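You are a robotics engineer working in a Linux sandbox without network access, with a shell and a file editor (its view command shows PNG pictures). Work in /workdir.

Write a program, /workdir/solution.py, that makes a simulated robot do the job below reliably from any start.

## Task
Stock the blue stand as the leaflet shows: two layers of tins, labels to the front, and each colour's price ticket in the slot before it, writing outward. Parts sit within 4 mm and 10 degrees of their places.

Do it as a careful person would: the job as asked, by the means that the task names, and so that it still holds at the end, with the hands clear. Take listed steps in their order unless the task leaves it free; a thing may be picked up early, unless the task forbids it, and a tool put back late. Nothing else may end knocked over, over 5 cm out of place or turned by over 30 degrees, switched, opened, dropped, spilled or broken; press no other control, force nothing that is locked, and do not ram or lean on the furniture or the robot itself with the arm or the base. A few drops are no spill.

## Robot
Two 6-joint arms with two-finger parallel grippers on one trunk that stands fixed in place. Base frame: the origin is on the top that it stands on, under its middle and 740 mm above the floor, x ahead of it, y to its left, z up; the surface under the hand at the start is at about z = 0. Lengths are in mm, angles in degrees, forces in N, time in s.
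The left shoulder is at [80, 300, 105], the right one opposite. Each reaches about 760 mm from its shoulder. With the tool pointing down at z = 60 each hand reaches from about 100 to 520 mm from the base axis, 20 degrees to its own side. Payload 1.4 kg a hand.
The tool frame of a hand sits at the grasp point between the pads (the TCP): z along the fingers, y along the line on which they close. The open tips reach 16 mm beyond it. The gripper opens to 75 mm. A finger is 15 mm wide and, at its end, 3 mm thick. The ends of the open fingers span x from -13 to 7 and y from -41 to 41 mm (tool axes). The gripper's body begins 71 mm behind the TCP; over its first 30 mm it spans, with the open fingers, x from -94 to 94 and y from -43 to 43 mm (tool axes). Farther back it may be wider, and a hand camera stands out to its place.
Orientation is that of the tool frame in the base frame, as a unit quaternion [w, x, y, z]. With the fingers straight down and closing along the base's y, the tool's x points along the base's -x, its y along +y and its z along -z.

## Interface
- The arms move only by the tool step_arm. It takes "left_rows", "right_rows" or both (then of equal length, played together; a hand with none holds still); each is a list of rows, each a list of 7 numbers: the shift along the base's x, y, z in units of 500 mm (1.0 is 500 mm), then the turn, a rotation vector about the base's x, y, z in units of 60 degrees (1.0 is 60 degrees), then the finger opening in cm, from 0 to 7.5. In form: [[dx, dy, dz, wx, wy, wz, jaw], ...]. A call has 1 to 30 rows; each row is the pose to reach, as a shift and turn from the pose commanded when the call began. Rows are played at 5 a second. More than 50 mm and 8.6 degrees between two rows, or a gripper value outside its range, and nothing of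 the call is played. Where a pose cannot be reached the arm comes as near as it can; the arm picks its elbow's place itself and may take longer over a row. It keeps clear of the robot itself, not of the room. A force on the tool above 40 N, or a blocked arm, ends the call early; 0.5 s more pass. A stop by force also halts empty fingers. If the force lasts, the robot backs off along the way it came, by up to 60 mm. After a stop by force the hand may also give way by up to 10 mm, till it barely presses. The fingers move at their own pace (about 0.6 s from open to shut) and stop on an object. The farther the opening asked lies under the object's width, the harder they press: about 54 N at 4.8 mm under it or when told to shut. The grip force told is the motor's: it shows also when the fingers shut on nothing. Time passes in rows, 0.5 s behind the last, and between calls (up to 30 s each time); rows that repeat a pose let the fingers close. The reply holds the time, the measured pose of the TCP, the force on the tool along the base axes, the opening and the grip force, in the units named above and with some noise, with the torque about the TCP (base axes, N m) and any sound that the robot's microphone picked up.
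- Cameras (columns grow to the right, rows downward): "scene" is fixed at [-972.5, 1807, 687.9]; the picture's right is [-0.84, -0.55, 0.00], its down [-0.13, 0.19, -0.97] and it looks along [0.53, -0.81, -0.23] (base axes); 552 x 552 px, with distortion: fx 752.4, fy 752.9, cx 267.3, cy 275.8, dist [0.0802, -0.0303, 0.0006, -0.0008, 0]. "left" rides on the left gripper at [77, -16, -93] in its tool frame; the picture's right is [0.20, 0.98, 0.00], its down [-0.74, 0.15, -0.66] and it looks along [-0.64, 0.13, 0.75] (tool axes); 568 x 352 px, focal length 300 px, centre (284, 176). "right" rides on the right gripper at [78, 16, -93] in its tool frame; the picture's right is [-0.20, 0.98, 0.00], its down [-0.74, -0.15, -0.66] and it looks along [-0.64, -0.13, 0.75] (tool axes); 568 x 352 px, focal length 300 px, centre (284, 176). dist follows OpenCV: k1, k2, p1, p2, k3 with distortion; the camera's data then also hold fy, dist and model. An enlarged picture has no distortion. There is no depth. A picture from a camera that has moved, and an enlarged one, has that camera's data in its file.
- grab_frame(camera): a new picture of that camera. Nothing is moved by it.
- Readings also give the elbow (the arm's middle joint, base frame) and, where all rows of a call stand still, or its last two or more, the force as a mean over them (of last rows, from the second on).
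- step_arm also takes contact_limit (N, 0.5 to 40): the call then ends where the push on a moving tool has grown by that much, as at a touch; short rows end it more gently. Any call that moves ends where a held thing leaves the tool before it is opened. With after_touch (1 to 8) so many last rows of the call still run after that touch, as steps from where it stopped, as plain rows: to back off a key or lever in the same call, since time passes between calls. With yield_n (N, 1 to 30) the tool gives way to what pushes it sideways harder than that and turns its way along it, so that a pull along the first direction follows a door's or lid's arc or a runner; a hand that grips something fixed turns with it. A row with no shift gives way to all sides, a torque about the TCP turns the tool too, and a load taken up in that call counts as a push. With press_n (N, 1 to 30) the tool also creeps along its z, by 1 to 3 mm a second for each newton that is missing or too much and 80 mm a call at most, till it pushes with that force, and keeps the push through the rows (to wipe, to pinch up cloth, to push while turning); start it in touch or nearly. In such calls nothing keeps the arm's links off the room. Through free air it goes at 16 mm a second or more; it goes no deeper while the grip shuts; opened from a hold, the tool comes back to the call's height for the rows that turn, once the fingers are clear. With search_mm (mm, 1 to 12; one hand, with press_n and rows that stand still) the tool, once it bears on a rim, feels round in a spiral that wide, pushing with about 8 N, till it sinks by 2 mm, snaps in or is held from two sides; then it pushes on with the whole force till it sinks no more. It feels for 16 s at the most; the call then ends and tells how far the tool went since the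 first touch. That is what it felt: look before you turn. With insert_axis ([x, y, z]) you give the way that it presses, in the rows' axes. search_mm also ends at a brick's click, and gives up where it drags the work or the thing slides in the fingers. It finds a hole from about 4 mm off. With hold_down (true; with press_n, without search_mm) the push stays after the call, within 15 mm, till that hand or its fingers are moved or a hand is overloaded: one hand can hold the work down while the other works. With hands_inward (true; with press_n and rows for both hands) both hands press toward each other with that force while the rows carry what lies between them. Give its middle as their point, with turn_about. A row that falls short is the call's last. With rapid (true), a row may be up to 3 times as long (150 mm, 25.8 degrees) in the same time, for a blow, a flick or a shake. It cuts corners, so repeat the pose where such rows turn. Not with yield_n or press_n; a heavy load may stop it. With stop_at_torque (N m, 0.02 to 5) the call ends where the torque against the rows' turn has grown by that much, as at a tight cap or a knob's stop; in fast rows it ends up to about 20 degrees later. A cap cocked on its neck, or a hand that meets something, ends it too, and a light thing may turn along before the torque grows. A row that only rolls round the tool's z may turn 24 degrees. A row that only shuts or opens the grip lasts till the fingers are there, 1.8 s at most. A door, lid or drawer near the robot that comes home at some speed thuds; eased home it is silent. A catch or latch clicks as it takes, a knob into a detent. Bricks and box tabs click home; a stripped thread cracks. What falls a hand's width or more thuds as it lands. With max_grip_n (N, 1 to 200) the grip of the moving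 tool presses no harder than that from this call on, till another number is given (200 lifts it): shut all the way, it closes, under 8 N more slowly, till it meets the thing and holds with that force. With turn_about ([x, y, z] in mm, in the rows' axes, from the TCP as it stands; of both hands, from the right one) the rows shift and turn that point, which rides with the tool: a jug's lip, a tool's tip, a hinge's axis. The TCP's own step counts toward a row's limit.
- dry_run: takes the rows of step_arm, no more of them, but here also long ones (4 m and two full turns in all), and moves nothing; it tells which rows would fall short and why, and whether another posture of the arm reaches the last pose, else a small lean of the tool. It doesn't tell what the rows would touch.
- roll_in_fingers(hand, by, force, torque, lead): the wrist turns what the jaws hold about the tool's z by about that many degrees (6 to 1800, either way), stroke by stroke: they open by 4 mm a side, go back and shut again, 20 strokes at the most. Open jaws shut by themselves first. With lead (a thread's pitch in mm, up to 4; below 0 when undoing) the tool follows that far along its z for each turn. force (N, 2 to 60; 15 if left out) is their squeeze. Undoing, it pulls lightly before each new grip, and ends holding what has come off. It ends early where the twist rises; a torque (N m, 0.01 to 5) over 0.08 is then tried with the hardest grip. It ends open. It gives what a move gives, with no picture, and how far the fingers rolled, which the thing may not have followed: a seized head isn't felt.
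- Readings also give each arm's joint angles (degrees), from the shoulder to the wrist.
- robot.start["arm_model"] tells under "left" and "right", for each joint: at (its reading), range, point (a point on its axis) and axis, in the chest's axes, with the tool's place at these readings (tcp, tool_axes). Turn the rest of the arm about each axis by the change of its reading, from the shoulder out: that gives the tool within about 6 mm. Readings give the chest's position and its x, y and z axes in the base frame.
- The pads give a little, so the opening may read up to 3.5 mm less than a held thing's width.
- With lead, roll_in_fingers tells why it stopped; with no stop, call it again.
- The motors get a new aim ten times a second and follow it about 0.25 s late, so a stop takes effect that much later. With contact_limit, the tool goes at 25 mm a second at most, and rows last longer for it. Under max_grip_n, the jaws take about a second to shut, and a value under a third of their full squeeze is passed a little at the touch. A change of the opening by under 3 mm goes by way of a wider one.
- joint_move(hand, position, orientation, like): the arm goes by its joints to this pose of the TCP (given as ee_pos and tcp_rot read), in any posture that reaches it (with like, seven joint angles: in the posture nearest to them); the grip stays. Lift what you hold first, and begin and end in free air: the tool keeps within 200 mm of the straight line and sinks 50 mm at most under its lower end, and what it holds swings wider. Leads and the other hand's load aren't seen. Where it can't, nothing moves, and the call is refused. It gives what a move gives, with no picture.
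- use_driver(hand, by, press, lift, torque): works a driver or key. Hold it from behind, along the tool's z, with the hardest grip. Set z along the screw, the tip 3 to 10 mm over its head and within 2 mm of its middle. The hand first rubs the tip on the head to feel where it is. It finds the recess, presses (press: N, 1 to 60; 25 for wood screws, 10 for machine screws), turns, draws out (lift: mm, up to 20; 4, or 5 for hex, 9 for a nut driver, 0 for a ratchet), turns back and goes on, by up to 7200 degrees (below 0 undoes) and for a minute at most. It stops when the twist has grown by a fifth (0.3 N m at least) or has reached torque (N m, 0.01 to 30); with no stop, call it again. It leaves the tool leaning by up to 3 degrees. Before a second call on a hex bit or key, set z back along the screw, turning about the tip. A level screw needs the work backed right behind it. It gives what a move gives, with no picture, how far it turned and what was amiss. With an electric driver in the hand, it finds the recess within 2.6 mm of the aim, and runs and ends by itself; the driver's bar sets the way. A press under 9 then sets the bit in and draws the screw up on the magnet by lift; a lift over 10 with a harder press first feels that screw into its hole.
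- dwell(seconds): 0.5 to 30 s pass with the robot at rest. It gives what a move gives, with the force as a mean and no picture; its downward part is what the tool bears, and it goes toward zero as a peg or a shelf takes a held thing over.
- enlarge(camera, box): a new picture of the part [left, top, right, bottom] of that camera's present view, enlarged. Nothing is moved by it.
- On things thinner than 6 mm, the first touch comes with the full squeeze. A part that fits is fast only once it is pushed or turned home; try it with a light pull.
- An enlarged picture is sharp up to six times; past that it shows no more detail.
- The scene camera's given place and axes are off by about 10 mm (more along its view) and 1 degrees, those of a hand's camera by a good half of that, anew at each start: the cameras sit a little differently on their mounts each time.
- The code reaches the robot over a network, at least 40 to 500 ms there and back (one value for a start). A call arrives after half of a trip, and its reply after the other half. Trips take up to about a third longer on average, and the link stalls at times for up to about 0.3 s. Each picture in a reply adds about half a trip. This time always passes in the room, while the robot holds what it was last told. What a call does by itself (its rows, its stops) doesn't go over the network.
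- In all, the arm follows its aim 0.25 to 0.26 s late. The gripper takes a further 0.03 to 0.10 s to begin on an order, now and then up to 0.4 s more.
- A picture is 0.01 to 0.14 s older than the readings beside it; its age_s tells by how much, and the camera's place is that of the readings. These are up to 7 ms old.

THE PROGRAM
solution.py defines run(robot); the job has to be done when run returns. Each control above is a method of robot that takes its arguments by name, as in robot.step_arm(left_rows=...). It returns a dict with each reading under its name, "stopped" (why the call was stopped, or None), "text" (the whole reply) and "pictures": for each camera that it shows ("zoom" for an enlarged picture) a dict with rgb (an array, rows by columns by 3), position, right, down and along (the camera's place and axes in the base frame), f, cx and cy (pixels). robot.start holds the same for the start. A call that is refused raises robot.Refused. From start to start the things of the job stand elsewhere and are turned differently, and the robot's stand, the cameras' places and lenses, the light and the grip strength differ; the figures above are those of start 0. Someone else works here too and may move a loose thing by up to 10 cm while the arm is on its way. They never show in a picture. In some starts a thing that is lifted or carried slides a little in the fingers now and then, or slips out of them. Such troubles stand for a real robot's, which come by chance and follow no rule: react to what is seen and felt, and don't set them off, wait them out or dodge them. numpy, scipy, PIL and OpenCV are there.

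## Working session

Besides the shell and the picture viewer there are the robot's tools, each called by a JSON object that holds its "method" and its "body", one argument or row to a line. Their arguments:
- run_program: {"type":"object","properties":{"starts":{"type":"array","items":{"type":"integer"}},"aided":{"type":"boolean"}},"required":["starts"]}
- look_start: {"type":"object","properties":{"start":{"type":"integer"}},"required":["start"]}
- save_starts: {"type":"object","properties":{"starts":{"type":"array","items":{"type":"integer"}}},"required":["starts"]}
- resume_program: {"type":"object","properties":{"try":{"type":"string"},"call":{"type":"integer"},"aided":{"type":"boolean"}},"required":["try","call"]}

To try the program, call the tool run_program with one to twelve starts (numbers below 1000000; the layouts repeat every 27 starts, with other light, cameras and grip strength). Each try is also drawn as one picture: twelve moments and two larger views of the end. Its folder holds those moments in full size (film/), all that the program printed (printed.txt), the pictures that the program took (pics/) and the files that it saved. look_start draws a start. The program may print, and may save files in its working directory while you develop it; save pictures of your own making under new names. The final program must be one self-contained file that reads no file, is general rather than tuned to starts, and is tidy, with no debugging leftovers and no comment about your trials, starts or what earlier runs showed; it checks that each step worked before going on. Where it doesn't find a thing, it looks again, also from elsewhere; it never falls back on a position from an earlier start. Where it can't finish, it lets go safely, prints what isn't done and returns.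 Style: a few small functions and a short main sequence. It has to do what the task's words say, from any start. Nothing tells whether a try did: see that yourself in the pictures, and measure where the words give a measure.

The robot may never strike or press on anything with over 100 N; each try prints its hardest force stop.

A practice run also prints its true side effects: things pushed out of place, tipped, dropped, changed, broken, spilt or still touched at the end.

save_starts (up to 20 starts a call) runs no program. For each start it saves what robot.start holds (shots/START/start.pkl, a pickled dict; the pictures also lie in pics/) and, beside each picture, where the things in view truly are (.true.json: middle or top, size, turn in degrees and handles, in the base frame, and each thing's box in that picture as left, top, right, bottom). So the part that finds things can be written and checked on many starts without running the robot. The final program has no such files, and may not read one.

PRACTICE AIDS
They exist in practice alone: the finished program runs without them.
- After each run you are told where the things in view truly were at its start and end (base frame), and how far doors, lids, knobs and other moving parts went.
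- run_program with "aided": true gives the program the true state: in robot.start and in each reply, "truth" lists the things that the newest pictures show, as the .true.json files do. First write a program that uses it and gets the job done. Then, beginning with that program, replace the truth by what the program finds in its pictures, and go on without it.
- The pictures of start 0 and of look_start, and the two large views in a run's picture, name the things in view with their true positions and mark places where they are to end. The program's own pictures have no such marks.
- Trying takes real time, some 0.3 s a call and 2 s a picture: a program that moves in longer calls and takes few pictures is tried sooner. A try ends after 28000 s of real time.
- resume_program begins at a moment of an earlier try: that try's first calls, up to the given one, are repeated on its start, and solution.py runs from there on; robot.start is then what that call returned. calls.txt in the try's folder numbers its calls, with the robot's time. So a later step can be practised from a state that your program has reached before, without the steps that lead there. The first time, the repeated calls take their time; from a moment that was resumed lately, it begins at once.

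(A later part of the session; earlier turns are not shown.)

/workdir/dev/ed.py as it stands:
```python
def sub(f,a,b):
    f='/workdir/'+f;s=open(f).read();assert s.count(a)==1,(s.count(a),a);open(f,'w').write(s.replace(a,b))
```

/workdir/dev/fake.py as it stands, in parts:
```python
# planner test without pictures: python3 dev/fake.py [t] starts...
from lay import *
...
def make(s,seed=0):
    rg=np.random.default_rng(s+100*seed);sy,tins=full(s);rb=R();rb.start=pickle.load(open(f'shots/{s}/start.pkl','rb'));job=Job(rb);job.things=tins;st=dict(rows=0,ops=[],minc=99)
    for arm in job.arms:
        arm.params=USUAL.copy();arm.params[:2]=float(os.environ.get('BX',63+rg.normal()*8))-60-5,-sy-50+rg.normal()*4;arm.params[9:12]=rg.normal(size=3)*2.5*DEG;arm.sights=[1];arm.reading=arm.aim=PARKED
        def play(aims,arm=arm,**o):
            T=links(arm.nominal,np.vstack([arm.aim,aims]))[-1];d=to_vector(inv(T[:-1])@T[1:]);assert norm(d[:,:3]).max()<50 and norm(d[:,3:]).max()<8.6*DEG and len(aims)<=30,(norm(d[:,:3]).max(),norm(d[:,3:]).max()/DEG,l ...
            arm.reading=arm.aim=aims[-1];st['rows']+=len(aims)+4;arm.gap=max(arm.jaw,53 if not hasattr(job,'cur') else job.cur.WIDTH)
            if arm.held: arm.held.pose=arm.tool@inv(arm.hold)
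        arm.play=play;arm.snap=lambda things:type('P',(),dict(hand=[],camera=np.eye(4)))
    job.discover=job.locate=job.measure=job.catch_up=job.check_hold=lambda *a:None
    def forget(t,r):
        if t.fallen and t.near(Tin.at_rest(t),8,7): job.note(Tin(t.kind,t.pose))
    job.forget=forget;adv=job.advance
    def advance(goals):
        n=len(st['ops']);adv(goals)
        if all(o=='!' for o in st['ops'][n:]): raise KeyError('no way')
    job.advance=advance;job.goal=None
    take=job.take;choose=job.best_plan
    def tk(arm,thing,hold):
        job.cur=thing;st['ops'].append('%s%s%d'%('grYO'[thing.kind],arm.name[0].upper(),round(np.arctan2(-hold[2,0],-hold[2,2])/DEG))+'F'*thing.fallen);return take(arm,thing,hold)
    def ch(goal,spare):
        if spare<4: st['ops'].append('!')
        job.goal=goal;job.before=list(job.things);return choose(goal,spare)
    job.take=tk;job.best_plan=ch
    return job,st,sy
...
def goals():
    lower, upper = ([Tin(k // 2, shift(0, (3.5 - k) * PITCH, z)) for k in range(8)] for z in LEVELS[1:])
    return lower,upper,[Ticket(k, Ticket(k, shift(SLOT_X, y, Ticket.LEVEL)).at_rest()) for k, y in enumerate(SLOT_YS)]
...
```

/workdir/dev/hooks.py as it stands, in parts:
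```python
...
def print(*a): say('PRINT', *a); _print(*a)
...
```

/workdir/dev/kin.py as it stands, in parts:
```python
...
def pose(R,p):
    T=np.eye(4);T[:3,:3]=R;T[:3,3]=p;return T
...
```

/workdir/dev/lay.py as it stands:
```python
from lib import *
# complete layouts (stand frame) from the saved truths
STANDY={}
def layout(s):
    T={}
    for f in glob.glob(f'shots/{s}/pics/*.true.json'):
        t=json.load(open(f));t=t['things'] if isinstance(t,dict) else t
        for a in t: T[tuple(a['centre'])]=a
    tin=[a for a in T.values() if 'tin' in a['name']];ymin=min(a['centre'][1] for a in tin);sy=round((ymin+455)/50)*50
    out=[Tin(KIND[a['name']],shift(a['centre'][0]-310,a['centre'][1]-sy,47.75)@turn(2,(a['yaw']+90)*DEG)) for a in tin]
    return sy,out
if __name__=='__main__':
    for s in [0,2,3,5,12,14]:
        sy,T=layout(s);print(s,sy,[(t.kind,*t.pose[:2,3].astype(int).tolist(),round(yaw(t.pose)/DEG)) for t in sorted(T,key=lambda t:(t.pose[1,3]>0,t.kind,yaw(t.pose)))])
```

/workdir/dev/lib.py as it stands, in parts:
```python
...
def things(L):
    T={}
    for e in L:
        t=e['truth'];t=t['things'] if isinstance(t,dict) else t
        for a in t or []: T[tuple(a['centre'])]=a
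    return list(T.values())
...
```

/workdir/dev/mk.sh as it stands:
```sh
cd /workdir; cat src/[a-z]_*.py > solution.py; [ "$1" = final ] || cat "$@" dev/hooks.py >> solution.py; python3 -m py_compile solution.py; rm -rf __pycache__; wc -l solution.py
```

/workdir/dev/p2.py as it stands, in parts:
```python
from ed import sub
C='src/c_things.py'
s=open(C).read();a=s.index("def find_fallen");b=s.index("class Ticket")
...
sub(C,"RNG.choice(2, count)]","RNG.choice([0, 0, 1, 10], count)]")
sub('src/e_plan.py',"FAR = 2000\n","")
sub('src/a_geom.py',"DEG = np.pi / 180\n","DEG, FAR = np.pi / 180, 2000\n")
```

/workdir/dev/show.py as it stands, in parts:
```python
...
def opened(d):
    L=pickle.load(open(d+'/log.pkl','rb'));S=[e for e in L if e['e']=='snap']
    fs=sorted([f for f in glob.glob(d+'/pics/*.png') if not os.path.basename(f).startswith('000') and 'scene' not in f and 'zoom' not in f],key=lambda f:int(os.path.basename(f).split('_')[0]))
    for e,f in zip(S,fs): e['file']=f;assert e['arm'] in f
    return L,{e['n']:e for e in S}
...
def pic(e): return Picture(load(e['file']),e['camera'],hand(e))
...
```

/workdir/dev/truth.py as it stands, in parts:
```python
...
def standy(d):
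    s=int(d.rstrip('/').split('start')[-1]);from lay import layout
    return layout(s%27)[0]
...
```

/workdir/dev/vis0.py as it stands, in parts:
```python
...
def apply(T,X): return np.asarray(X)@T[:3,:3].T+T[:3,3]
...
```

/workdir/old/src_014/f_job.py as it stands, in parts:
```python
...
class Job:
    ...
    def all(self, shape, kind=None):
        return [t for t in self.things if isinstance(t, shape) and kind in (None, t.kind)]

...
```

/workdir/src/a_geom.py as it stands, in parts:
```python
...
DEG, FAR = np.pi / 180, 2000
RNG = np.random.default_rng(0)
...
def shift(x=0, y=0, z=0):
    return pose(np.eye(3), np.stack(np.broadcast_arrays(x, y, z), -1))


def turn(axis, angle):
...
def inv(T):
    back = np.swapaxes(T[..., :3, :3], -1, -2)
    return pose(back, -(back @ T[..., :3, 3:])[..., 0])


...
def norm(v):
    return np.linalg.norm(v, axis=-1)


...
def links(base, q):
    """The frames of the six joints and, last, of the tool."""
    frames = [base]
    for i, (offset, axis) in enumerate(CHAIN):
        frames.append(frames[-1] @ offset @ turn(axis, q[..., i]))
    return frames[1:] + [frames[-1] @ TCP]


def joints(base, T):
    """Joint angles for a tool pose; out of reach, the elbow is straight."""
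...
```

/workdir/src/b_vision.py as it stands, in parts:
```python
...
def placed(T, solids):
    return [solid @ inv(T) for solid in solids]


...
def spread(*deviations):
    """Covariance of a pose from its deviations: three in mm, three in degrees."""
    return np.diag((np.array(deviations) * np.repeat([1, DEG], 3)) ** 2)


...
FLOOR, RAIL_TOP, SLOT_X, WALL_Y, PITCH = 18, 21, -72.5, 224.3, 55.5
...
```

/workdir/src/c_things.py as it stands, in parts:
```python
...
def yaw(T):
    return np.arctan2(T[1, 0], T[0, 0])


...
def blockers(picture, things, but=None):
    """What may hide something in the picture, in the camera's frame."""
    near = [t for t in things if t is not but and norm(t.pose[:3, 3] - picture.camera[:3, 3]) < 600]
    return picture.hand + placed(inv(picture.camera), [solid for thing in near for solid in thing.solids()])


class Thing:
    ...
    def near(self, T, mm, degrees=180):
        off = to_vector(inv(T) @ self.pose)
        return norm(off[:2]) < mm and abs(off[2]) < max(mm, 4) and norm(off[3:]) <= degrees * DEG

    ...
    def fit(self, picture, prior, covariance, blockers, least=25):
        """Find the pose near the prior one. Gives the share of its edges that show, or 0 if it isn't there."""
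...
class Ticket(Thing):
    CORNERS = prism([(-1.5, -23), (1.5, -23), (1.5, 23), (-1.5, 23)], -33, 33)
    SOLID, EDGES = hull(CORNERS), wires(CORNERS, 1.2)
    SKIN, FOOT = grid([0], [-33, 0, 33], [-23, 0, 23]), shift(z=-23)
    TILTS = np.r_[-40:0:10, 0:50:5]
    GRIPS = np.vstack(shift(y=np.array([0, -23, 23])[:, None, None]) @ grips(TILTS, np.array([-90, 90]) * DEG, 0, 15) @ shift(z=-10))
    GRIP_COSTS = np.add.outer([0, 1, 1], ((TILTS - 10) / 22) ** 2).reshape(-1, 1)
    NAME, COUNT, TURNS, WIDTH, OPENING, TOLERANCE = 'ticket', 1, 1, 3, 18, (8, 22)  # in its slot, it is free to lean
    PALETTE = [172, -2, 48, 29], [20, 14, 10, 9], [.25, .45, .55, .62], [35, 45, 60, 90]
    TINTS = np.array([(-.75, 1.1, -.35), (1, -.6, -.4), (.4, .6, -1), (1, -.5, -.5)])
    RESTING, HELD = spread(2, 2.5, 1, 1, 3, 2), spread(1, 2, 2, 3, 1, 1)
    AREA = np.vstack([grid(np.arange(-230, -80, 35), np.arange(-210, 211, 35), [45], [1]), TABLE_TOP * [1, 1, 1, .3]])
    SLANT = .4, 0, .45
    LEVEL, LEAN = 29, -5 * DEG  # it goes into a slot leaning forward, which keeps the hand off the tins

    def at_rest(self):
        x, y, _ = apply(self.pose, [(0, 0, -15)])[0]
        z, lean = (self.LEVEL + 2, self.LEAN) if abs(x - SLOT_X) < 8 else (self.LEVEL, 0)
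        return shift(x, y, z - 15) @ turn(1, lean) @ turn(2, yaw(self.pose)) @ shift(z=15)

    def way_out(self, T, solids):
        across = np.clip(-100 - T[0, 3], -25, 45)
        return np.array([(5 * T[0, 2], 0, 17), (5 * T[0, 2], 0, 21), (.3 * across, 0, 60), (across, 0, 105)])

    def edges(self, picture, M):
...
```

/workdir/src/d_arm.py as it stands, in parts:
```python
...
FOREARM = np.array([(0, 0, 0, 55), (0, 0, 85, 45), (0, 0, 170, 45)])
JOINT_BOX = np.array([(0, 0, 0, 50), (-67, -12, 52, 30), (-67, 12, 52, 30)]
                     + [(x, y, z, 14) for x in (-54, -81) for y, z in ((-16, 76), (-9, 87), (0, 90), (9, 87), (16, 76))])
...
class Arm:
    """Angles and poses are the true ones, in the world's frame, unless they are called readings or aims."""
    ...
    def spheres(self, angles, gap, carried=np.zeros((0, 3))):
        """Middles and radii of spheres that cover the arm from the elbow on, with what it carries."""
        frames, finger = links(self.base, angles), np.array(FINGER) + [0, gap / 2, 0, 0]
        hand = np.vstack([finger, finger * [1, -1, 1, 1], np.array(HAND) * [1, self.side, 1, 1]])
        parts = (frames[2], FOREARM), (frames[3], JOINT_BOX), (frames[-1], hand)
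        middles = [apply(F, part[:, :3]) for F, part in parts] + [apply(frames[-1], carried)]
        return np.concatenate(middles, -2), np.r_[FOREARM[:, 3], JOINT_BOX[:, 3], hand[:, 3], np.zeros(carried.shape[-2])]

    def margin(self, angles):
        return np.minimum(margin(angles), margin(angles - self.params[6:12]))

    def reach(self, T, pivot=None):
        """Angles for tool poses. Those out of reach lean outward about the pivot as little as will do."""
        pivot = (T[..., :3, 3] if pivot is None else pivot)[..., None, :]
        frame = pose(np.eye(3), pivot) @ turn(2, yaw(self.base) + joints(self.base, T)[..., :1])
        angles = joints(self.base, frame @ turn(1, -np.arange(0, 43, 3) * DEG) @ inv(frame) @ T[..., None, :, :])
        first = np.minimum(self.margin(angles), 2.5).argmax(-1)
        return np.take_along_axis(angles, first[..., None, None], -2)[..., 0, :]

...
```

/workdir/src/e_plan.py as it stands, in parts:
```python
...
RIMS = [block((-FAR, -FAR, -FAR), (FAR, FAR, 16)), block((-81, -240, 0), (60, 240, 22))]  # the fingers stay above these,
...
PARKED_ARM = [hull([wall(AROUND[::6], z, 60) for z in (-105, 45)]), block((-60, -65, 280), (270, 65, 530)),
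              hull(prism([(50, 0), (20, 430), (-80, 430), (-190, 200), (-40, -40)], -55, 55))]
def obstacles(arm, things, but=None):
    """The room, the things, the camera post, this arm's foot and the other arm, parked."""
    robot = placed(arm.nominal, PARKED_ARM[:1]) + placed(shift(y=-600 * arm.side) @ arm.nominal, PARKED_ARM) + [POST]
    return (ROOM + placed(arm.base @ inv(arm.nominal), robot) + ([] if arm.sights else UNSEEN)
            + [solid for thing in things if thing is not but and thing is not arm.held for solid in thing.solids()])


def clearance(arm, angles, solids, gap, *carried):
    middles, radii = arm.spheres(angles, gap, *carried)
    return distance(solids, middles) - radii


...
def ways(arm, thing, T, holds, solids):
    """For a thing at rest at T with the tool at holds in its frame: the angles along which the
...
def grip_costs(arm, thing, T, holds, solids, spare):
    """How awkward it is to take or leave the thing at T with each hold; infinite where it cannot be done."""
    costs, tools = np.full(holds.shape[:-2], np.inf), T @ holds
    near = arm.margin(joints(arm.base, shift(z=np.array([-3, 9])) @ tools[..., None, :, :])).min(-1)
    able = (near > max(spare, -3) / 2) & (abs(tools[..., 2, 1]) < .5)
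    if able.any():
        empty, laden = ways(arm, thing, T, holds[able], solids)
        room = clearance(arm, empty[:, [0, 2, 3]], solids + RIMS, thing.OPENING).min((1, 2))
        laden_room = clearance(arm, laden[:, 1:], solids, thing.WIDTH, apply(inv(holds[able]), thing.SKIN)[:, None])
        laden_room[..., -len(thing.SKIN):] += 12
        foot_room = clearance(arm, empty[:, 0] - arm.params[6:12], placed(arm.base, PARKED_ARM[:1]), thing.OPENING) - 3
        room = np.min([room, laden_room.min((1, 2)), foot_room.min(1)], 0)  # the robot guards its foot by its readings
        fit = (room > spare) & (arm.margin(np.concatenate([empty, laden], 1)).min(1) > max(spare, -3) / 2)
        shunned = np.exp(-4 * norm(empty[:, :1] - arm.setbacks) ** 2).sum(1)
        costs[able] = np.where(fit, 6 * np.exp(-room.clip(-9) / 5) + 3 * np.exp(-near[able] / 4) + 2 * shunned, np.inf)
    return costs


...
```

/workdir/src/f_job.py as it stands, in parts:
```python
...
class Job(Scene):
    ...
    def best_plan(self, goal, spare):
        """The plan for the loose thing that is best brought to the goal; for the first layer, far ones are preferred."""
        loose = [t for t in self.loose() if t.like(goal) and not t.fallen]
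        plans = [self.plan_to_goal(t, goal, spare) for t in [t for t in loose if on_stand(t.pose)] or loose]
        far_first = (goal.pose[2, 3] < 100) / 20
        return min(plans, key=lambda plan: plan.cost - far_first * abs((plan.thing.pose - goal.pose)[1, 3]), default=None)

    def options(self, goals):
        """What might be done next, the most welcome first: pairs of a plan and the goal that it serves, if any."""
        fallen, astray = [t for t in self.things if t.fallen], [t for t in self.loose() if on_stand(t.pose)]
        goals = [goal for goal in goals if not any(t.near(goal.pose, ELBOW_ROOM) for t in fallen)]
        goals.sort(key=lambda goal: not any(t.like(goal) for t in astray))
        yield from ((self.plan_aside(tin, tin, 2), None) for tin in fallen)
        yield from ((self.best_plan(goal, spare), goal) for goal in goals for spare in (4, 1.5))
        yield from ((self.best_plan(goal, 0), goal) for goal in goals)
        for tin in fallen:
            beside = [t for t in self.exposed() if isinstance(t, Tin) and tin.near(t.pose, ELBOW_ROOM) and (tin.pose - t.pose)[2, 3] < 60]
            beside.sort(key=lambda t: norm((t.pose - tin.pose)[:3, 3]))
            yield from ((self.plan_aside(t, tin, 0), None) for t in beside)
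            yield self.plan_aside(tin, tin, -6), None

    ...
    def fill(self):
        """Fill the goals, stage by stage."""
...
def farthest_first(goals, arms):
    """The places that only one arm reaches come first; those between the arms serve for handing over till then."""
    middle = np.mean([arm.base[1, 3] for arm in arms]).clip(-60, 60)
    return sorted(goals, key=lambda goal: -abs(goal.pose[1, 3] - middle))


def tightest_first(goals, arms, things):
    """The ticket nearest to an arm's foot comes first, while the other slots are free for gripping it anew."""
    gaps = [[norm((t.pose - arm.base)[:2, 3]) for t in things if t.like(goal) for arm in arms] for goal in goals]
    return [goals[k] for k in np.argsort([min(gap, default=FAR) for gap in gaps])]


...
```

```bash
cd /workdir; export OMP_NUM_THREADS=1 PYTHONPATH=$PYTHONPATH:dev; cat > /tmp/e.py <<'E'
from ed import sub
d='src/d_arm.py'
sub(d,"""    def reach(self, T, pivot=None):""","""    def leeway(self, angles, gap):
        \"\"\"How much nearer the robot, which goes by its readings, would let the hand come to the upper arm.\"\"\"
        readings = angles - self.params[6:12]
        middles, radii = self.spheres(readings, gap)
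        points = apply(inv(links(self.base, readings)[1]), middles) - (8, 0, 3)
        return (norm(points - points.clip(0) * [0, 0, 1]) - radii - 47)[..., len(FOREARM) + len(JOINT_BOX):].min(-1)

    def reach(self, T, pivot=None):""")
e='src/e_plan.py'
sub(e,"""        foot_room = clearance(arm, empty[:, 0] - arm.params[6:12], placed(arm.base, PARKED_ARM[:1]), thing.OPENING) - 3
        room = np.min([room, laden_room.min((1, 2)), foot_room.min(1)], 0)  # the robot guards its foot by its readings
""","""        room = np.min([room, laden_room.min((1, 2)), arm.leeway(empty, thing.OPENING).min(1)], 0)
""")
E
python3 /tmp/e.py; cat > dev/h7.py <<'E'
from h4 import *
c=[]
for i in range(len(T)):
    a=Arm.__new__(Arm);a.side=side[i];a.touch_up=np.eye(4);a.base_for=lambda p:np.eye(4);a.params=np.zeros(25);c.append(a.leeway(q[i],gap[i]))
c=np.array(c);print([np.percentile(c[gap==g],[0,1,5,25,50,75,95,99,100]) for g in (17.8,75)])
E
python3 dev/h7.py; cat > dev/h8.py <<'E'
from fake import *
lean,Ticket.OPENING=float(sys.argv[1])*DEG,float(sys.argv[2])
def at_rest(self):
    x,y,_=apply(self.pose,[(0,0,-15)])[0];z,l=(self.LEVEL+2,self.LEAN) if abs(x-SLOT_X)<8 else (self.LEVEL,lean)
    return shift(x,y,z-15)@turn(1,l)@turn(2,yaw(self.pose))@shift(z=15)
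Ticket.at_rest=at_rest;out={}
for s in (1,2,4,6,8,9,12,15,16,18,20,23,24):
  for seed in range(12):
    job,st,sy=make(s,seed);G=goals();job.things=G[0]+G[1]+job.things[-4:]
    try:
        for g in G: job.stages.append(farthest_first(g,job.arms) if g is not G[2] else tightest_first(g,job.arms,job.things));job.fill()
        r='!' if '!' in st['ops'] else '.' if len(st['ops'])==4 else 'r'
    except (Trouble,KeyError) as e: r='F'
    out[s]=out.get(s,'')+r
print(sys.argv[1:],' '.join('%d:%s'%x for x in out.items()),[''.join(out.values()).count(c) for c in 'F!r'])
E
for a in "0 18" "0 12" "3 12" "5 12"; do timeout 280 python3 dev/h8.py $a & [ "$a" = "0 12" ] && wait; done; wait
```

```text
[array([-29. , -26.6, -20.2,  -5.8,  -3.1,  -1.3,   0.9,   2.1,   6.6]), array([-29.1, -26.5, -20.5,  -3.7,  -1.3,   0.3,   1.9,   3.1,   8.8])]
['0', '18'] 1:!.!...!!..!. 2:FrFFF!r.rFFr 4:.!!......... 6:r.!.rrr.FrF. 8:............ 9:.r.r.rr!rF.r 12:rr...rr.rr.. 15:...!........ 16:rF.r!!FFrrrr 18:..!....!.... 20:............ 23:.!!FF!F.!.FF 24:............ [17, 19, 27]
['0', '12'] 1:!.!...!!..!. 2:FrFFF!r.rFFr 4:..!......... 6:r.!.rrr.FrF. 8:............ 9:.r.r.rr!r!.r 12:rr...rr.rr.. 15:...!........ 16:rF.r!!FFrrrr 18:..!....!.... 20:............ 23:.!!FF!F.!.FF 24:............ [16, 19, 27]
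['5', '12'] 1:..........!. 2:!.!!r.r..FF. 4:............ 6:..r.rr..FrF. 8:............ 9:...r...r.r.. 12:.r...r..r... 15:............ 16:rF.rr!FFrr.. 18:............ 20:............ 23:...!F.!.!.!! 24:rr.r.r...r.. [8, 10, 22]
['3', '12'] 1:!.!.......!. 2:FrFFr!r.rFF. 4:............ 6:r.!.rr..!rF. 8:............ 9:.r.r..rr.r.. 12:.r...r...... 15:............ 16:rF.rr!FFrr.. 18:............ 20:............ 23:..!FF!F.!.!! 24:............ [12, 12, 20]
```

```bash
cd /workdir; export OMP_NUM_THREADS=1 PYTHONPATH=$PYTHONPATH:dev; grep -h 'bearings right' runs/0{19,20,21}*/say.txt | sed 's/.*\]\] //' | cut -c1-60 | sort | awk '{printf "%s | ", $0; if (NR%2==0) print ""}'; cat > dev/h9.py <<'E'
from fake import *
np.set_printoptions(precision=1,suppress=True,linewidth=220)
Ticket.OPENING=12
for s,seed in ((2,9),(2,10),(16,1),(16,6),(16,7),(23,4),(6,8),(6,10)):
    job,st,sy=make(s,seed);t=job.things[-1];arm=job.arms[1];G=goals();things=G[0]+G[1]+job.things[-4:];solids=obstacles(arm,things,t);print(s,seed,(t.pose-arm.base)[:2,3],arm.params[9:12]/DEG)
    for lean in (-3,0,3,6,9):
        T=t.pose@shift(z=-15)@turn(1,lean*DEG)@shift(z=15);H=Ticket.GRIPS.reshape(-1,4,4);near=arm.margin(joints(arm.base,shift(z=np.array([-3,9]))@(T@H)[:,None])).min(-1)
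        e,l=ways(arm,t,T,H,solids);room=clearance(arm,e[:,[0,2,3]],solids+RIMS,12);lee=arm.leeway(e,12).min(1);lr=clearance(arm,l[:,1:],solids,3).min((1,2));m=arm.margin(np.concatenate([e,l],1)).min(1)
        sc=np.min([2*near,room.min((1,2)),lee,lr,2*m],0);k=sc.argmax();print('   lean',lean,'tilt',Ticket.TILTS[k//2%14],'off',k//28,'az',k%2,'%.1f: near %.1f room %.1f #%d lee %.1f laden %.1f m %.1f'%(sc[k],near[k],room[k].min(),room[k].min(0).argmin(),lee[k],lr[k],m[k]),e[k,0]/DEG)
E
python3 dev/h9.py
```

```text
[-226.  -251.3  100.5] [ 0.1  0.6  5.5 -1.6 -0.9] [4.5 4.2 2 | [-236.7 -248.1  100.6] [-0.2 -0.1  2.9  1.4 -0.4] [-6.6 -0.4 | 
[-239.9 -147.2  101.2] [-0.2 -0.   2.4  1.2 -2.8] [ 5.6 -5.  | [-240.4 -150.7  101.4] [-0.1  0.   2.3  0.4  1.3] [-2.9  3.1 | 
[-240.7 -150.2  100.1] [-0.3  0.2  2.3  0.5  1.5] [-4.3  3.1 | [-241.3 -250.5  101.4] [-0.2  0.3  1.7  0.1 -0. ] [1.3 2.8 6 | 
[-242.6 -251.1  101.4] [-0.3 -0.2  1.9  1.   3. ] [-1.7  1.2 | [-242.7 -246.3  103.6] [-0.6  0.   1.4  1.2 -4.8] [ 4.7 -1.  | 
[-243.2 -245.3  104.1] [-0.5 -0.1  1.5  1.3 -5.3] [ 3.7  0.2 | [-243.8 -151.5  102.1] [ 0.1 -0.3  1.7  1.   1.8] [  1.5   2 | 
[-244.6 -246.6  103.6] [-0.4 -0.2  1.8  1.2 -5. ] [ 2.4  4.2 | [-246.7 -347.1  101.2] [-0.4  0.1  0.6  1.  -2. ] [-6.1  1.  | 
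[-247.3 -204.5  101.6] [-0.1 -0.1  0.6 -1.9  2.7] [-4.2  2.  | [-247.6 -200.2  102.4] [-0.2 -0.   0.4  0.5  1.8] [ 0.2 -2.1 | 
[-248.7 -200.   101.9] [-0.3 -0.4  0.7  0.5  1.9] [ 4.5  1.5 | [-248.7 -200.6  101.3] [-0.2 -0.3  0.5  0.3  1.6] [  4.9  -2 | 
[-250.5 -251.6  103.9] [-0.6 -0.1  0.2 -1.3  0.6] [-3.5  6.2 | [-253.3 -250.5  102.9] [ 0.  -0.2 -1.  -1.9 -2.6] [ 2.4  1.1 | 
[-253.8 -250.   102.9] [-0.2 -0.1 -1.  -1.9 -2. ] [ 2.2 -2.8 | [-254.1 -150.2  102.6] [ 0.1 -0.1 -1.5 -0.7 -1. ] [ 3.7  3.  | 
[-254.5 -242.5  102.8] [-0.  -0.5 -0.6 -0.3 -7.2] [ 0.1 -0.5 | [-254.7 -150.6  102.4] [-0.1 -0.  -1.4 -0.9 -0.5] [ 7.2 -0.8 | 
[-255.  -149.5  102.5] [ 0.2 -0.2 -1.3 -0.8 -0.8] [  1.3   1 | [-256.9 -347.6  103.1] [-0.2 -0.  -1.9  1.7 -1.5] [-5.1 -3.  | 
[-257.3 -345.7  102.4] [-0.4 -0.2 -1.6  1.7 -2. ] [ 6.5 -4.2 | [-257.3 -346.6  102.8] [-0.4 -0.3 -1.7  1.  -1.3] [ 2.7 -1.8 | 
[-258.4 -346.6  102.8] [ 0.1 -0.4 -1.9  0.9 -1.1] [ 4.8 -2.  | [-258.9 -252.3  104.8] [-0.4 -0.4 -2.2  1.8  3.2] [ 4.2  7.7 | 
[-259.7 -147.3  102.2] [-0.4 -0.2 -2.1 -0.1 -2.6] [-0.   1.7 | [-259.7 -346.3  103.3] [ 0.  -0.5 -1.4  1.1 -0.7] [-4.5 -5.3 | 
[-260.1 -148.   102.3] [-0.7 -0.5 -2.   0.1 -2.5] [ 5.9 -1.1 | [-266.4 -147.9  101.2] [-0.3 -0.7 -3.6  2.   0.1] [  3.9  -1 | 
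2 9 [96.6  1.1] [-8.  -2.4 -1.9]
   lean -3 tilt -20 off 2 az 1 -7.9: near 7.4 room 9.1 #58 lee -7.9 laden 2.6 m -1.5 [ 49.7 -15.1 127.1  83.9  12.7 -29. ]
   lean 0 tilt -20 off 2 az 1 -2.8: near 7.0 room 10.3 #58 lee 0.7 laden 1.0 m -1.4 [ 46.9 -13.5 126.   84.4  11.  -32.4]
   lean 3 tilt -20 off 2 az 1 -2.7: near 6.4 room 11.0 #58 lee 4.2 laden 0.3 m -1.4 [ 44.4 -11.8 124.8  84.9   9.5 -35.7]
   lean 6 tilt -10 off 2 az 1 -1.1: near 7.1 room -1.1 #4 lee 1.5 laden 0.7 m -0.2 [ 35.4 -18.8 125.7  84.3   3.  -45.9]
   lean 9 tilt 0 off 2 az 1 -4.2: near 6.9 room -1.9 #11 lee -4.2 laden 4.2 m 0.2 [ 24.1 -23.1 126.1  84.6  -4.9 -57.2]
2 10 [81.8 -8.2] [-3.6  2.8 -1.5]
   lean -3 tilt -30 off 1 az 0 -8.4: near 8.9 room -3.7 #53 lee -8.4 laden 9.9 m -3.2 [-72.   -9.7 129.2  86.6 -15.5  22.6]
   lean 0 tilt -30 off 1 az 0 -6.3: near 8.6 room -1.4 #53 lee -4.9 laden 7.0 m -3.2 [-69.4  -8.6 128.4  86.9 -14.3  26.2]
   lean 3 tilt -30 off 1 az 0 -6.3: near 8.3 room 2.5 #53 lee -1.3 laden 6.8 m -3.2 [-67.   -7.3 127.4  87.2 -13.1  29.6]
   lean 6 tilt -20 off 1 az 0 -3.9: near 8.7 room 4.1 #53 lee -3.2 laden 5.2 m -2.0 [-58.9 -15.9 128.1  87.   -8.3  39.7]
   lean 9 tilt -10 off 1 az 0 -3.4: near 8.5 room 8.4 #53 lee -3.4 laden 2.8 m -1.1 [-48.3 -22.2 128.3  87.2  -2.1  51.2]
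16 1 [ 81.3 -12.8] [-2.2 -2.   0.1]
   lean -3 tilt -30 off 1 az 0 -2.3: near 10.4 room 14.2 #35 lee -2.3 laden 4.0 m -1.0 [-69.6  -7.3 127.4  86.5 -14.8  21.1]
   lean 0 tilt -30 off 1 az 0 -1.9: near 10.1 room 16.3 #37 lee 0.1 laden 4.7 m -1.0 [-67.1  -6.3 126.5  86.8 -13.5  24.7]
   lean 3 tilt -30 off 1 az 0 -1.8: near 9.7 room 18.0 #33 lee 2.3 laden 5.2 m -0.9 [-64.7  -5.1 125.6  87.2 -12.3  28.1]
   lean 6 tilt -20 off 1 az 0 0.8: near 10.4 room 18.9 #16 lee 1.9 laden 5.0 m 0.4 [-57.2 -13.8 126.6  86.6  -7.6  37.5]
   lean 9 tilt -20 off 1 az 0 0.7: near 9.9 room 18.3 #16 lee 3.5 laden 4.6 m 0.3 [-54.7 -11.6 125.5  87.1  -6.2  40.7]
16 6 [ 85.3 -11. ] [-4.8  2.7  2. ]
   lean -3 tilt -30 off 1 az 0 -6.3: near 8.1 room 4.3 #53 lee -3.0 laden 6.5 m -3.1 [-68.1  -7.5 127.5  86.3 -15.5  22.5]
   lean 0 tilt -30 off 1 az 0 -6.1: near 7.8 room 4.5 #53 lee 0.1 laden 4.2 m -3.1 [-65.6  -6.4 126.6  86.6 -14.2  26. ]
   lean 3 tilt -20 off 1 az 0 -3.7: near 8.5 room 5.6 #53 lee -3.7 laden 4.0 m -1.7 [-58.3 -15.7 127.7  85.9  -9.5  35.7]
   lean 6 tilt -20 off 1 az 0 -3.4: near 8.0 room 9.8 #53 lee 0.4 laden 3.7 m -1.7 [-55.7 -13.7 126.5  86.4  -8.1  39. ]
   lean 9 tilt -10 off 1 az 0 -1.4: near 8.1 room 7.9 #53 lee -1.0 laden 1.7 m -0.7 [-45.7 -20.  126.9  86.4  -1.8  49.8]
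16 7 [75.2 -5.3] [0.1 1.  1.1]
   lean -3 tilt -40 off 1 az 0 -2.7: near 11.1 room 6.7 #35 lee 1.2 laden 8.7 m -1.4 [-73.    2.4 126.7  88.1 -16.2  15.5]
   lean 0 tilt -30 off 1 az 0 -1.8: near 11.8 room 7.6 #37 lee -1.8 laden 6.3 m -0.2 [-68.   -8.4 128.3  87.3 -13.1  23.8]
   lean 3 tilt -30 off 1 az 0 -0.6: near 11.5 room 10.1 #33 lee 1.4 laden 6.2 m -0.3 [-65.5  -7.2 127.5  87.6 -11.9  27.4]
   lean 6 tilt -30 off 2 az 1 0.1: near 11.2 room 7.6 #22 lee 0.8 laden 3.6 m 0.1 [ 53.5  -5.3 126.1  88.   10.6 -30.4]
   lean 9 tilt -20 off 2 az 1 2.0: near 11.6 room 6.2 #4 lee 3.4 laden 2.0 m 1.2 [ 45.5 -13.5 126.9  87.6   6.  -39.9]
23 4 [69.1 30.9] [ 1.7 -3.1 -1.1]
   lean -3 tilt 0 off 2 az 1 -15.9: near 15.4 room -13.1 #58 lee -15.9 laden -1.7 m 2.6 [ 57.4 -36.2 131.7  83.1   2.6 -28.7]
   lean 0 tilt -10 off 0 az 1 -9.9: near 13.0 room -3.7 #52 lee -9.9 laden -3.7 m 2.6 [ 54.6 -28.8 131.   86.4   5.2 -31. ]
   lean 3 tilt -10 off 0 az 1 -6.3: near 12.8 room 0.3 #52 lee -6.3 laden 0.5 m 2.6 [ 50.9 -26.7 130.1  86.6   3.3 -35.1]
   lean 6 tilt -10 off 2 az 1 -1.6: near 14.4 room 2.1 #58 lee -1.6 laden 19.1 m 2.6 [ 52.6 -19.4 126.2  84.9   0.5 -33.8]
   lean 9 tilt -10 off 2 az 1 1.9: near 13.9 room 1.9 #58 lee 5.3 laden 17.6 m 2.6 [ 49.7 -17.3 125.2  85.5  -1.2 -37.3]
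6 8 [ 78.1 -31.5] [-3.5 -0.   4.3]
   lean -3 tilt -20 off 1 az 0 -0.4: near 11.0 room 11.3 #58 lee -0.4 laden 2.4 m 1.2 [-66.9 -13.4 126.   84.7 -10.6  21.9]
   lean 0 tilt -20 off 1 az 0 1.4: near 10.7 room 19.7 #58 lee 1.4 laden 3.9 m 1.3 [-64.1 -12.2 125.1  85.1  -8.9  25.5]
   lean 3 tilt -20 off 1 az 0 2.7: near 10.2 room 19.5 #16 lee 2.9 laden 3.2 m 1.4 [-61.4 -10.8 124.1  85.6  -7.3  29. ]
   lean 6 tilt -20 off 1 az 0 1.9: near 9.7 room 18.9 #16 lee 3.7 laden 1.9 m 1.3 [-58.8  -9.2 123.1  86.1  -5.7  32.3]
   lean 9 tilt -10 off 1 az 0 1.5: near 10.6 room 19.5 #16 lee 2.0 laden 1.5 m 2.4 [-50.3 -16.5 124.6  85.3   0.2  41.5]
6 10 [ 75.1 -28.2] [-4.5 -0.9  3.6]
   lean -3 tilt -30 off 1 az 0 -6.0: near 7.9 room 16.1 #58 lee -6.0 laden 2.3 m -2.2 [-70.1  -3.1 123.7  86.9 -12.7  16.9]
   lean 0 tilt -30 off 1 az 0 -4.7: near 7.5 room 18.9 #16 lee -4.7 laden 1.4 m -2.0 [-67.8  -2.3 123.   87.3 -11.4  20.4]
   lean 3 tilt -30 off 1 az 0 -3.9: near 7.1 room 18.4 #16 lee -3.3 laden 0.3 m -1.9 [-65.5  -1.3 122.2  87.7 -10.   23.7]
   lean 6 tilt -30 off 1 az 0 -3.8: near 6.7 room 17.9 #16 lee -1.8 laden -0.9 m -1.9 [-63.3  -0.1 121.3  88.2  -8.7  27. ]
   lean 9 tilt -20 off 1 az 0 -3.4: near 7.9 room 18.3 #16 lee -3.4 laden 0.4 m -0.6 [-56.6  -8.4 123.   86.9  -4.1  35.2]
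```

```bash
cd /workdir; export OMP_NUM_THREADS=1 PYTHONPATH=$PYTHONPATH:dev; python3 - <<'E'
from ed import sub
sub('dev/fake.py',"arm.params[:2]=float(os.environ.get('BX',63+rg.normal()*8))-60-5,-sy-50+rg.normal()*4;arm.params[9:12]=rg.normal(size=3)*2.5*DEG;","arm.params[9:12]=rg.normal(size=3)*[2.4,1.4,2.8]*DEG;arm.params[:3]=-6+4.3*arm.params[9]/DEG+rg.normal()*2,-sy-50+rg.normal()*2,-3;")
E
for a in "0 18" "0 12" "3 12" "5 12"; do timeout 280 python3 dev/h8.py $a & [ "$a" = "0 12" ] && wait; done; wait
```

```text
['0', '12'] 1:!.!....!..!! 2:!rFFrrrrrrFr 4:..!......... 6:rrrrrrrrrrr. 8:............ 9:rr........r. 12:.r.......... 15:............ 16:rrrrrrrFrrrr 18:............ 20:............ 23:.!FFFF!.F.F! 24:............ [10, 10, 34]
['0', '18'] 1:!.!!...!...! 2:!rFFrrrrrrFr 4:..!......... 6:rrrrrrrrrrr. 8:............ 9:rr..r.....r. 12:.r.......... 15:............ 16:rrrrrrrFrrrr 18:............ 20:............ 23:.!FFFFF.F.F! 24:............ [11, 9, 35]
['5', '12'] 1:..!......... 2:r.rF......r. 4:............ 6:............ 8:............ 9:............ 12:............ 15:............ 16:.r.rrrr!r..r 18:............ 20:............ 23:....!.!.!... 24:r........... [1, 5, 11]
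['3', '12'] 1:..!......... 2:rr!Fr.r...Fr 4:............ 6:r...rr.r.... 8:............ 9:............ 12:............ 15:............ 16:rr.rrrrFr..r 18:............ 20:............ 23:...!F.!.!.!! 24:............ [4, 7, 17]
```

```bash
cd /workdir; export OMP_NUM_THREADS=1 PYTHONPATH=$PYTHONPATH:dev; cat > dev/h10.py <<'E'
from truth import *
np.set_printoptions(precision=2,suppress=True,linewidth=200)
out=[]
for d in sorted(glob.glob('runs/021_start*')):
    L,S=opened(d);sy=standy(d);done=set()
    for f in L:
        if f['e']=='fit' and f['shape']=='Ticket' and not f['held'] and f['pose'][0,3]<-95 and f['ok'] and f['least']==25 and (f['n'],f['kind']) not in done:
            e=S[f['n']];done.add((f['n'],f['kind']));c=[a for a in e['truth'] or [] if 'ticket' in a['name'] and norm(np.subtract(a['centre'],(310,sy,0))-f['pose'][:3,3])<20]
            if not c: continue
            T=shift(*np.subtract(c[0]['centre'],(310,sy,0)))@turn(2,(c[0]['yaw']+90)*DEG);p=pic(e);row=[]
            things=[globals()[cl](k,P) for cl,k,P in e['things'] if norm((P-T)[:3,3])>20]
            for lean,cov in ((0,Ticket.RESTING),(5,Ticket.RESTING),(5,spread(2,2.5,1,1,5,2))):
              for rep in range(2):
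                t=Ticket(f['kind'],T);pr=shift(*RNG.normal(0,1.5,2),0)@T@shift(z=-15)@turn(1,lean*DEG)@shift(z=15);ok=t.fit(p,pr,cov,blockers(p,things))
                row.append(np.r_[ok>0,(apply(t.pose,[(0,0,-15)])-apply(T,[(0,0,-15)]))[0],t.pose[0,2]/DEG,(yaw(t.pose)-yaw(T))/DEG])
            out.append(row)
out=np.array(out);print(out.shape)
for k in range(3): o=out[:,2*k:2*k+2].reshape(-1,6);print(o[:,0].mean(),o[o[:,0]>0].mean(0),o[o[:,0]>0].std(0),abs(o[o[:,0]>0]).max(0))
E
timeout 550 python3 dev/h10.py
```

```text
(38, 6, 6)
1.0 [ 1.   -0.05  0.13 -0.29 -0.04 -0.06] [0.   0.48 0.96 0.28 0.47 0.3 ] [1.   1.27 2.15 1.32 1.81 0.77]
1.0 [ 1.   -0.2   0.09 -0.28  0.2  -0.07] [0.   0.52 1.04 0.26 0.6  0.31] [1.   1.91 3.66 0.9  2.31 0.8 ]
1.0 [ 1.   -0.05  0.22 -0.3  -0.02 -0.06] [0.   0.53 0.99 0.28 0.58 0.3 ] [1.   2.03 3.24 0.93 2.36 0.81]
```

```bash
cd /workdir; export OMP_NUM_THREADS=1 PYTHONPATH=$PYTHONPATH:dev; python3 - <<'E'
from ed import sub
c='src/c_things.py'
sub(c,"""    LEVEL, LEAN = 29, -5 * DEG  # it goes into a slot leaning forward, which keeps the hand off the tins

    def at_rest(self):
""","""    LEVEL = 29

    def at_rest(self):
        \"\"\"Upright, but for a lean that keeps the hand off the tins or off the arms' feet.\"\"\"
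""")
sub(c,"""        z, lean = (self.LEVEL + 2, self.LEAN) if abs(x - SLOT_X) < 8 else (self.LEVEL, 0)
        return shift(x, y, z - 15) @""","""        lean = np.interp(x, [-150, -135, -85, -80], [5, 0, 0, -5]) * DEG
        return shift(x, y, self.LEVEL - 15 + 2 * (x > -80)) @""")
sub(c,"'ticket', 1, 1, 3, 18,","'ticket', 1, 1, 3, 15,")
sub(c,"spread(2, 2.5, 1, 1, 3, 2), spread(1, 2","spread(2.5, 3, 1, 1, 4, 2), spread(1, 2")
sub('src/f_job.py',"((self.best_plan(goal, 0), goal) for goal in goals)","((self.best_plan(goal, -goal.tries / 3), goal) for goal in goals)")
sub('dev/fake.py',"        if all(o=='!' for o in st['ops'][n:]): raise KeyError('no way')","        if all(o=='!' for o in st['ops'][n:]): st['ops'].append('X')")
sub('dev/h8.py',"Ticket.at_rest=at_rest;","")
E
timeout 280 python3 dev/h8.py 0 15 & timeout 550 python3 dev/fake.py $(seq 0 6) $(seq 8 13) | cut -c1-250; wait
```

```text
['0', '15'] 1:..!......... 2:r.r!......r. 4:............ 6:............ 8:............ 9:............ 12:.r.......... 15:............ 16:.r.rrrr!r..r 18:............ 20:............ 23:....!.!.!... 24:............ [0, 6, 11]
0 -50 ok 30 770s cpu 21s OL20 OR20 OL28 gR28 YL28 YR20 gR28 gL20 YL20 rR0 rR20 | OR20 OR36 OR20 gL20 YL28 YR20 gL10 YR28 YL28 rR20 rL20 rL20 | rR15 YR15 gL15 OR15 |
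1 -50 ok 31 779s cpu 22s OL20 OR20 OL20 OR20 gR28 YL28 YR20 gR50 gL20 YL20 rR0 rR20 | OR20 OR28 OR20 gL20 YL20 YR20 gL-15 gL20 YR-15 YR20 rR20 rL28 | YL35 gL15 OR15 rR15 |
2 -150 ok 31 793s cpu 22s OL20 OR20 OL20 OR20 YL20 YR20 gR20 YR28 gR50 gL20 rR20 rR10 | OR20 OR20 OR20 YR28 gL20 YL28 YR20 gL28 gR20 rR20 rL28 | YR-20 YR15 gL20 OR10 rR15 |
3 50 ok 28 693s cpu 21s gR28 gL20 gR28 OL20 rR20 rL20 OL20 rR20 YL20 YL20 YL10 | gL20 gL20 OR20 rR36 OR10 rL28 YL28 YL28 YR36 YR20 | rL10 YL15 OL15 gL15 |
4 -50 ok 29 727s cpu 20s OL20 OR20 OL36 gR28 YL20 YR20 gL0 YL20 rR0 rR20 | OR20 OR36 OR20 gL20 YL28 YR20 gR36 gL20 YR36 YL28 rL20 rR28 | YL35 gL15 OR15 rR15 |
5 50 ok 28 720s cpu 19s gR28 gL20 gR28 OL28 rR20 rL20 OL20 rR20 YL20 YL20 YL10 | gL20 gL20 OR20 rL20 OR10 rR28 YL20 YL28 YR36 YR20 | rL10 YL15 OL15 gL15 |
6 -150 ok 30 781s cpu 20s OL10 OR20 OL20 OR20 YL28 YR20 gR20 YR28 gR28 gL20 rR10 rR10 | OR20 OR10 OR20 YR28 gL20 YR-15 YR10 gL-15 gL20 rR10 rL20 | YR5 gL35 OR10 rR15 |
8 -150 ok 30 785s cpu 17s OL20 OR20 OL20 OR20 YL28 YR20 gR20 YL28 gR50 gL20 rR10 rR10 | OR20 OR20 YL20 YR20 gL20 YR-15 YR20 gL28 gR20 rR20 rL28 | YR15 gR15 rL15 OR10 |
9 -150 ok 31 782s cpu 19s OL20 OR20 OL20 OR20 YL20 YR20 gR20 YR28 gR28 gL20 rR20 rR10 | OR20 OR10 OR28 YL20 YR20 gL20 YL36 YR20 gL28 gR28 rR20 rL28 | YR5 gR5 OR10 rR15 |
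10 -50 ok 30 760s cpu 18s OL20 OR20 OL36 gR28 YL20 YR20 gR50 gL20 YL20 rR0 rR20 | OR20 OR28 OR20 gL20 YL20 YR20 gL20 YR28 YL28 rL20 rR0 rR28 | YL20 gL15 rL15 OR15 |
11 -50 ok 31 772s cpu 18s OL20 OR20 OL20 OR20 gR28 YL-15 YR20 gR28 gL20 YL20 rR0 rR20 | OR20 OR20 OR20 gL20 YL20 YR20 gL-15 gL20 YR36 YL28 rL20 rR20 | rR15 YR15 OR15 gR15 |
12 -150 ok 30 732s cpu 18s OL20 OR20 OL20 OR20 YL28 YR20 gR20 YR28 gR28 gL20 rR20 rR10 | OR20 OR10 OR28 YR28 gL20 YL28 YR20 gL-15 gL28 rR20 rR20 | YR15 gR5 OR10 rR15 |
13 -100 ok 30 774s cpu 19s OL20 OR20 OL20 OR20 YL20 YR20 gR20 YL20 gR28 gL20 rR10 rR20 | OR20 OR10 OR20 YL20 YR20 gL20 YR36 YL36 gL10 rR20 rL20 | YR15 gR5 rR15 OR15 |
```

```bash
cd /workdir; export OMP_NUM_THREADS=1 PYTHONPATH=$PYTHONPATH:dev; timeout 550 python3 dev/fake.py $(seq 14 20) | cut -c1-250 & timeout 550 python3 dev/fake.py $(seq 21 26) | cut -c1-250; wait
```

```text
21 -50 ok 31 770s cpu 19s OL20 OR20 OL10 OR20 gR28 YL28 YR20 gR28 gL20 YL20 rR0 rR20 | OR20 OR20 OR20 gL20 YL20 YR20 gL20 YR36 YL28 rR20 rL20 rL20 | YL20 rR15 gR15 OR15 |
22 -50 ok 31 786s cpu 18s OL20 OR20 OL36 gR28 YL20 YR20 gR28 gL20 YL20 rR0 rR20 | OR20 OR20 OR20 gL20 YL28 YR20 gL20 YR36 YL28 rL36 rL28 rR0 rR20 | YR15 gR10 rL10 OR15 |
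23 -100 ok 31 793s cpu 19s OL20 OR20 OL20 OR20 YL28 YR20 gR20 YL20 gR28 gL20 rR10 rR10 | OR20 OR36 OR20 YL28 YR28 gL20 YR36 YL36 gL28 gR28 rL28 rR20 | YR5 gR5 OR15 rL15 |
24 -150 ok 29 743s cpu 18s OL20 OR20 OL20 OR20 YL28 YR20 gR20 YR28 gR28 gL20 rR0 rR10 | OR20 OR0 OR20 YR28 gL20 YL36 gL28 gR20 rL28 rR20 | YR15 gR5 OR10 rL15 |
25 50 ok 28 740s cpu 18s gR28 gL20 gR28 OL28 rR20 rL20 OL20 rR20 YL28 YL20 YL10 | gL20 gL20 OR20 rL20 OR20 rR28 YL20 YL20 YR36 YR20 | rL15 YL15 OR15 gL15 |
26 -50 ok 31 776s cpu 17s OL20 OR20 OL36 gR28 YL28 YR20 gR50 gL20 YL20 rR0 rR20 | OR20 OR20 OR20 gL20 YL28 YR20 gL20 gR28 YR-15 YR20 rR20 rL20 rL28 | YR15 gR15 rR15 OR15 |
14 -50 ok 29 728s cpu 18s OL20 OR20 OL36 gR20 YL20 YR20 gR28 gL20 YR0 rR0 rR20 | OR20 OR20 gL20 YL36 gL28 YL36 YR20 rL28 rR28 rR0 rR20 | YL25 gR15 rR15 OR15 |
15 -150 ok 29 709s cpu 18s OL20 OR20 OL20 OR20 YL28 YR20 gR20 YR28 gR28 gL20 rR20 rR10 | OR20 OR10 OR20 YR28 gL20 YR28 gL28 gR20 rR10 rR20 | YR10 gR0 OR10 rR15 |
16 -150 ok 31 766s cpu 19s OL20 OR20 OL20 OR20 YL28 YR20 gR20 YR28 gR28 gL20 rR20 rR10 | OR20 OR0 OR20 YL20 YR20 gL20 YL28 YR20 gL28 gR20 rR20 rL28 | YR10 gR5 OR10 rR15 |
17 -50 ok 29 734s cpu 18s OL20 OR20 OL28 gR28 YL28 YR20 gR28 gL20 YL20 rR0 rR20 | OR20 OR20 OR20 gL20 YL20 YR20 gL10 YR28 YL28 rL20 rR20 | YR15 rR15 gL15 OR15 |
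18 -100 ok 30 798s cpu 19s OL20 OR20 OL20 OR20 YL20 YR20 gR20 YL20 gR50 gL20 rR10 rR20 | OR20 OR28 YL36 YR20 gL20 YR-15 YR20 gL28 gR28 rR20 rL28 | YR5 gL15 OR15 rR15 |
19 -50 ok 30 764s cpu 18s OL20 OR20 OL36 gR28 YL28 YR20 gR28 gL20 YL20 rR0 rR20 | OR20 OR20 OR20 gL20 YL20 YR20 gL10 YR36 YL28 rL20 rR0 rR28 | YR15 gL15 rL15 OR15 |
20 -150 ok 30 749s cpu 18s OL20 OR20 OL20 OR20 YL28 YR20 gR20 YR28 gR50 gL20 rR20 rR10 | OR20 OR20 YL20 YR20 gL20 YL28 YR20 gL20 gL20 rR20 rL28 | YR5 gR5 OR10 rR15 |
```

```bash
cd /workdir; cp -r src old/src_024; sh dev/mk.sh; df -h /workdir | tail -1
```

```text
1586 solution.py
/dev/vda        252G  2.7G   79G   4% /
```

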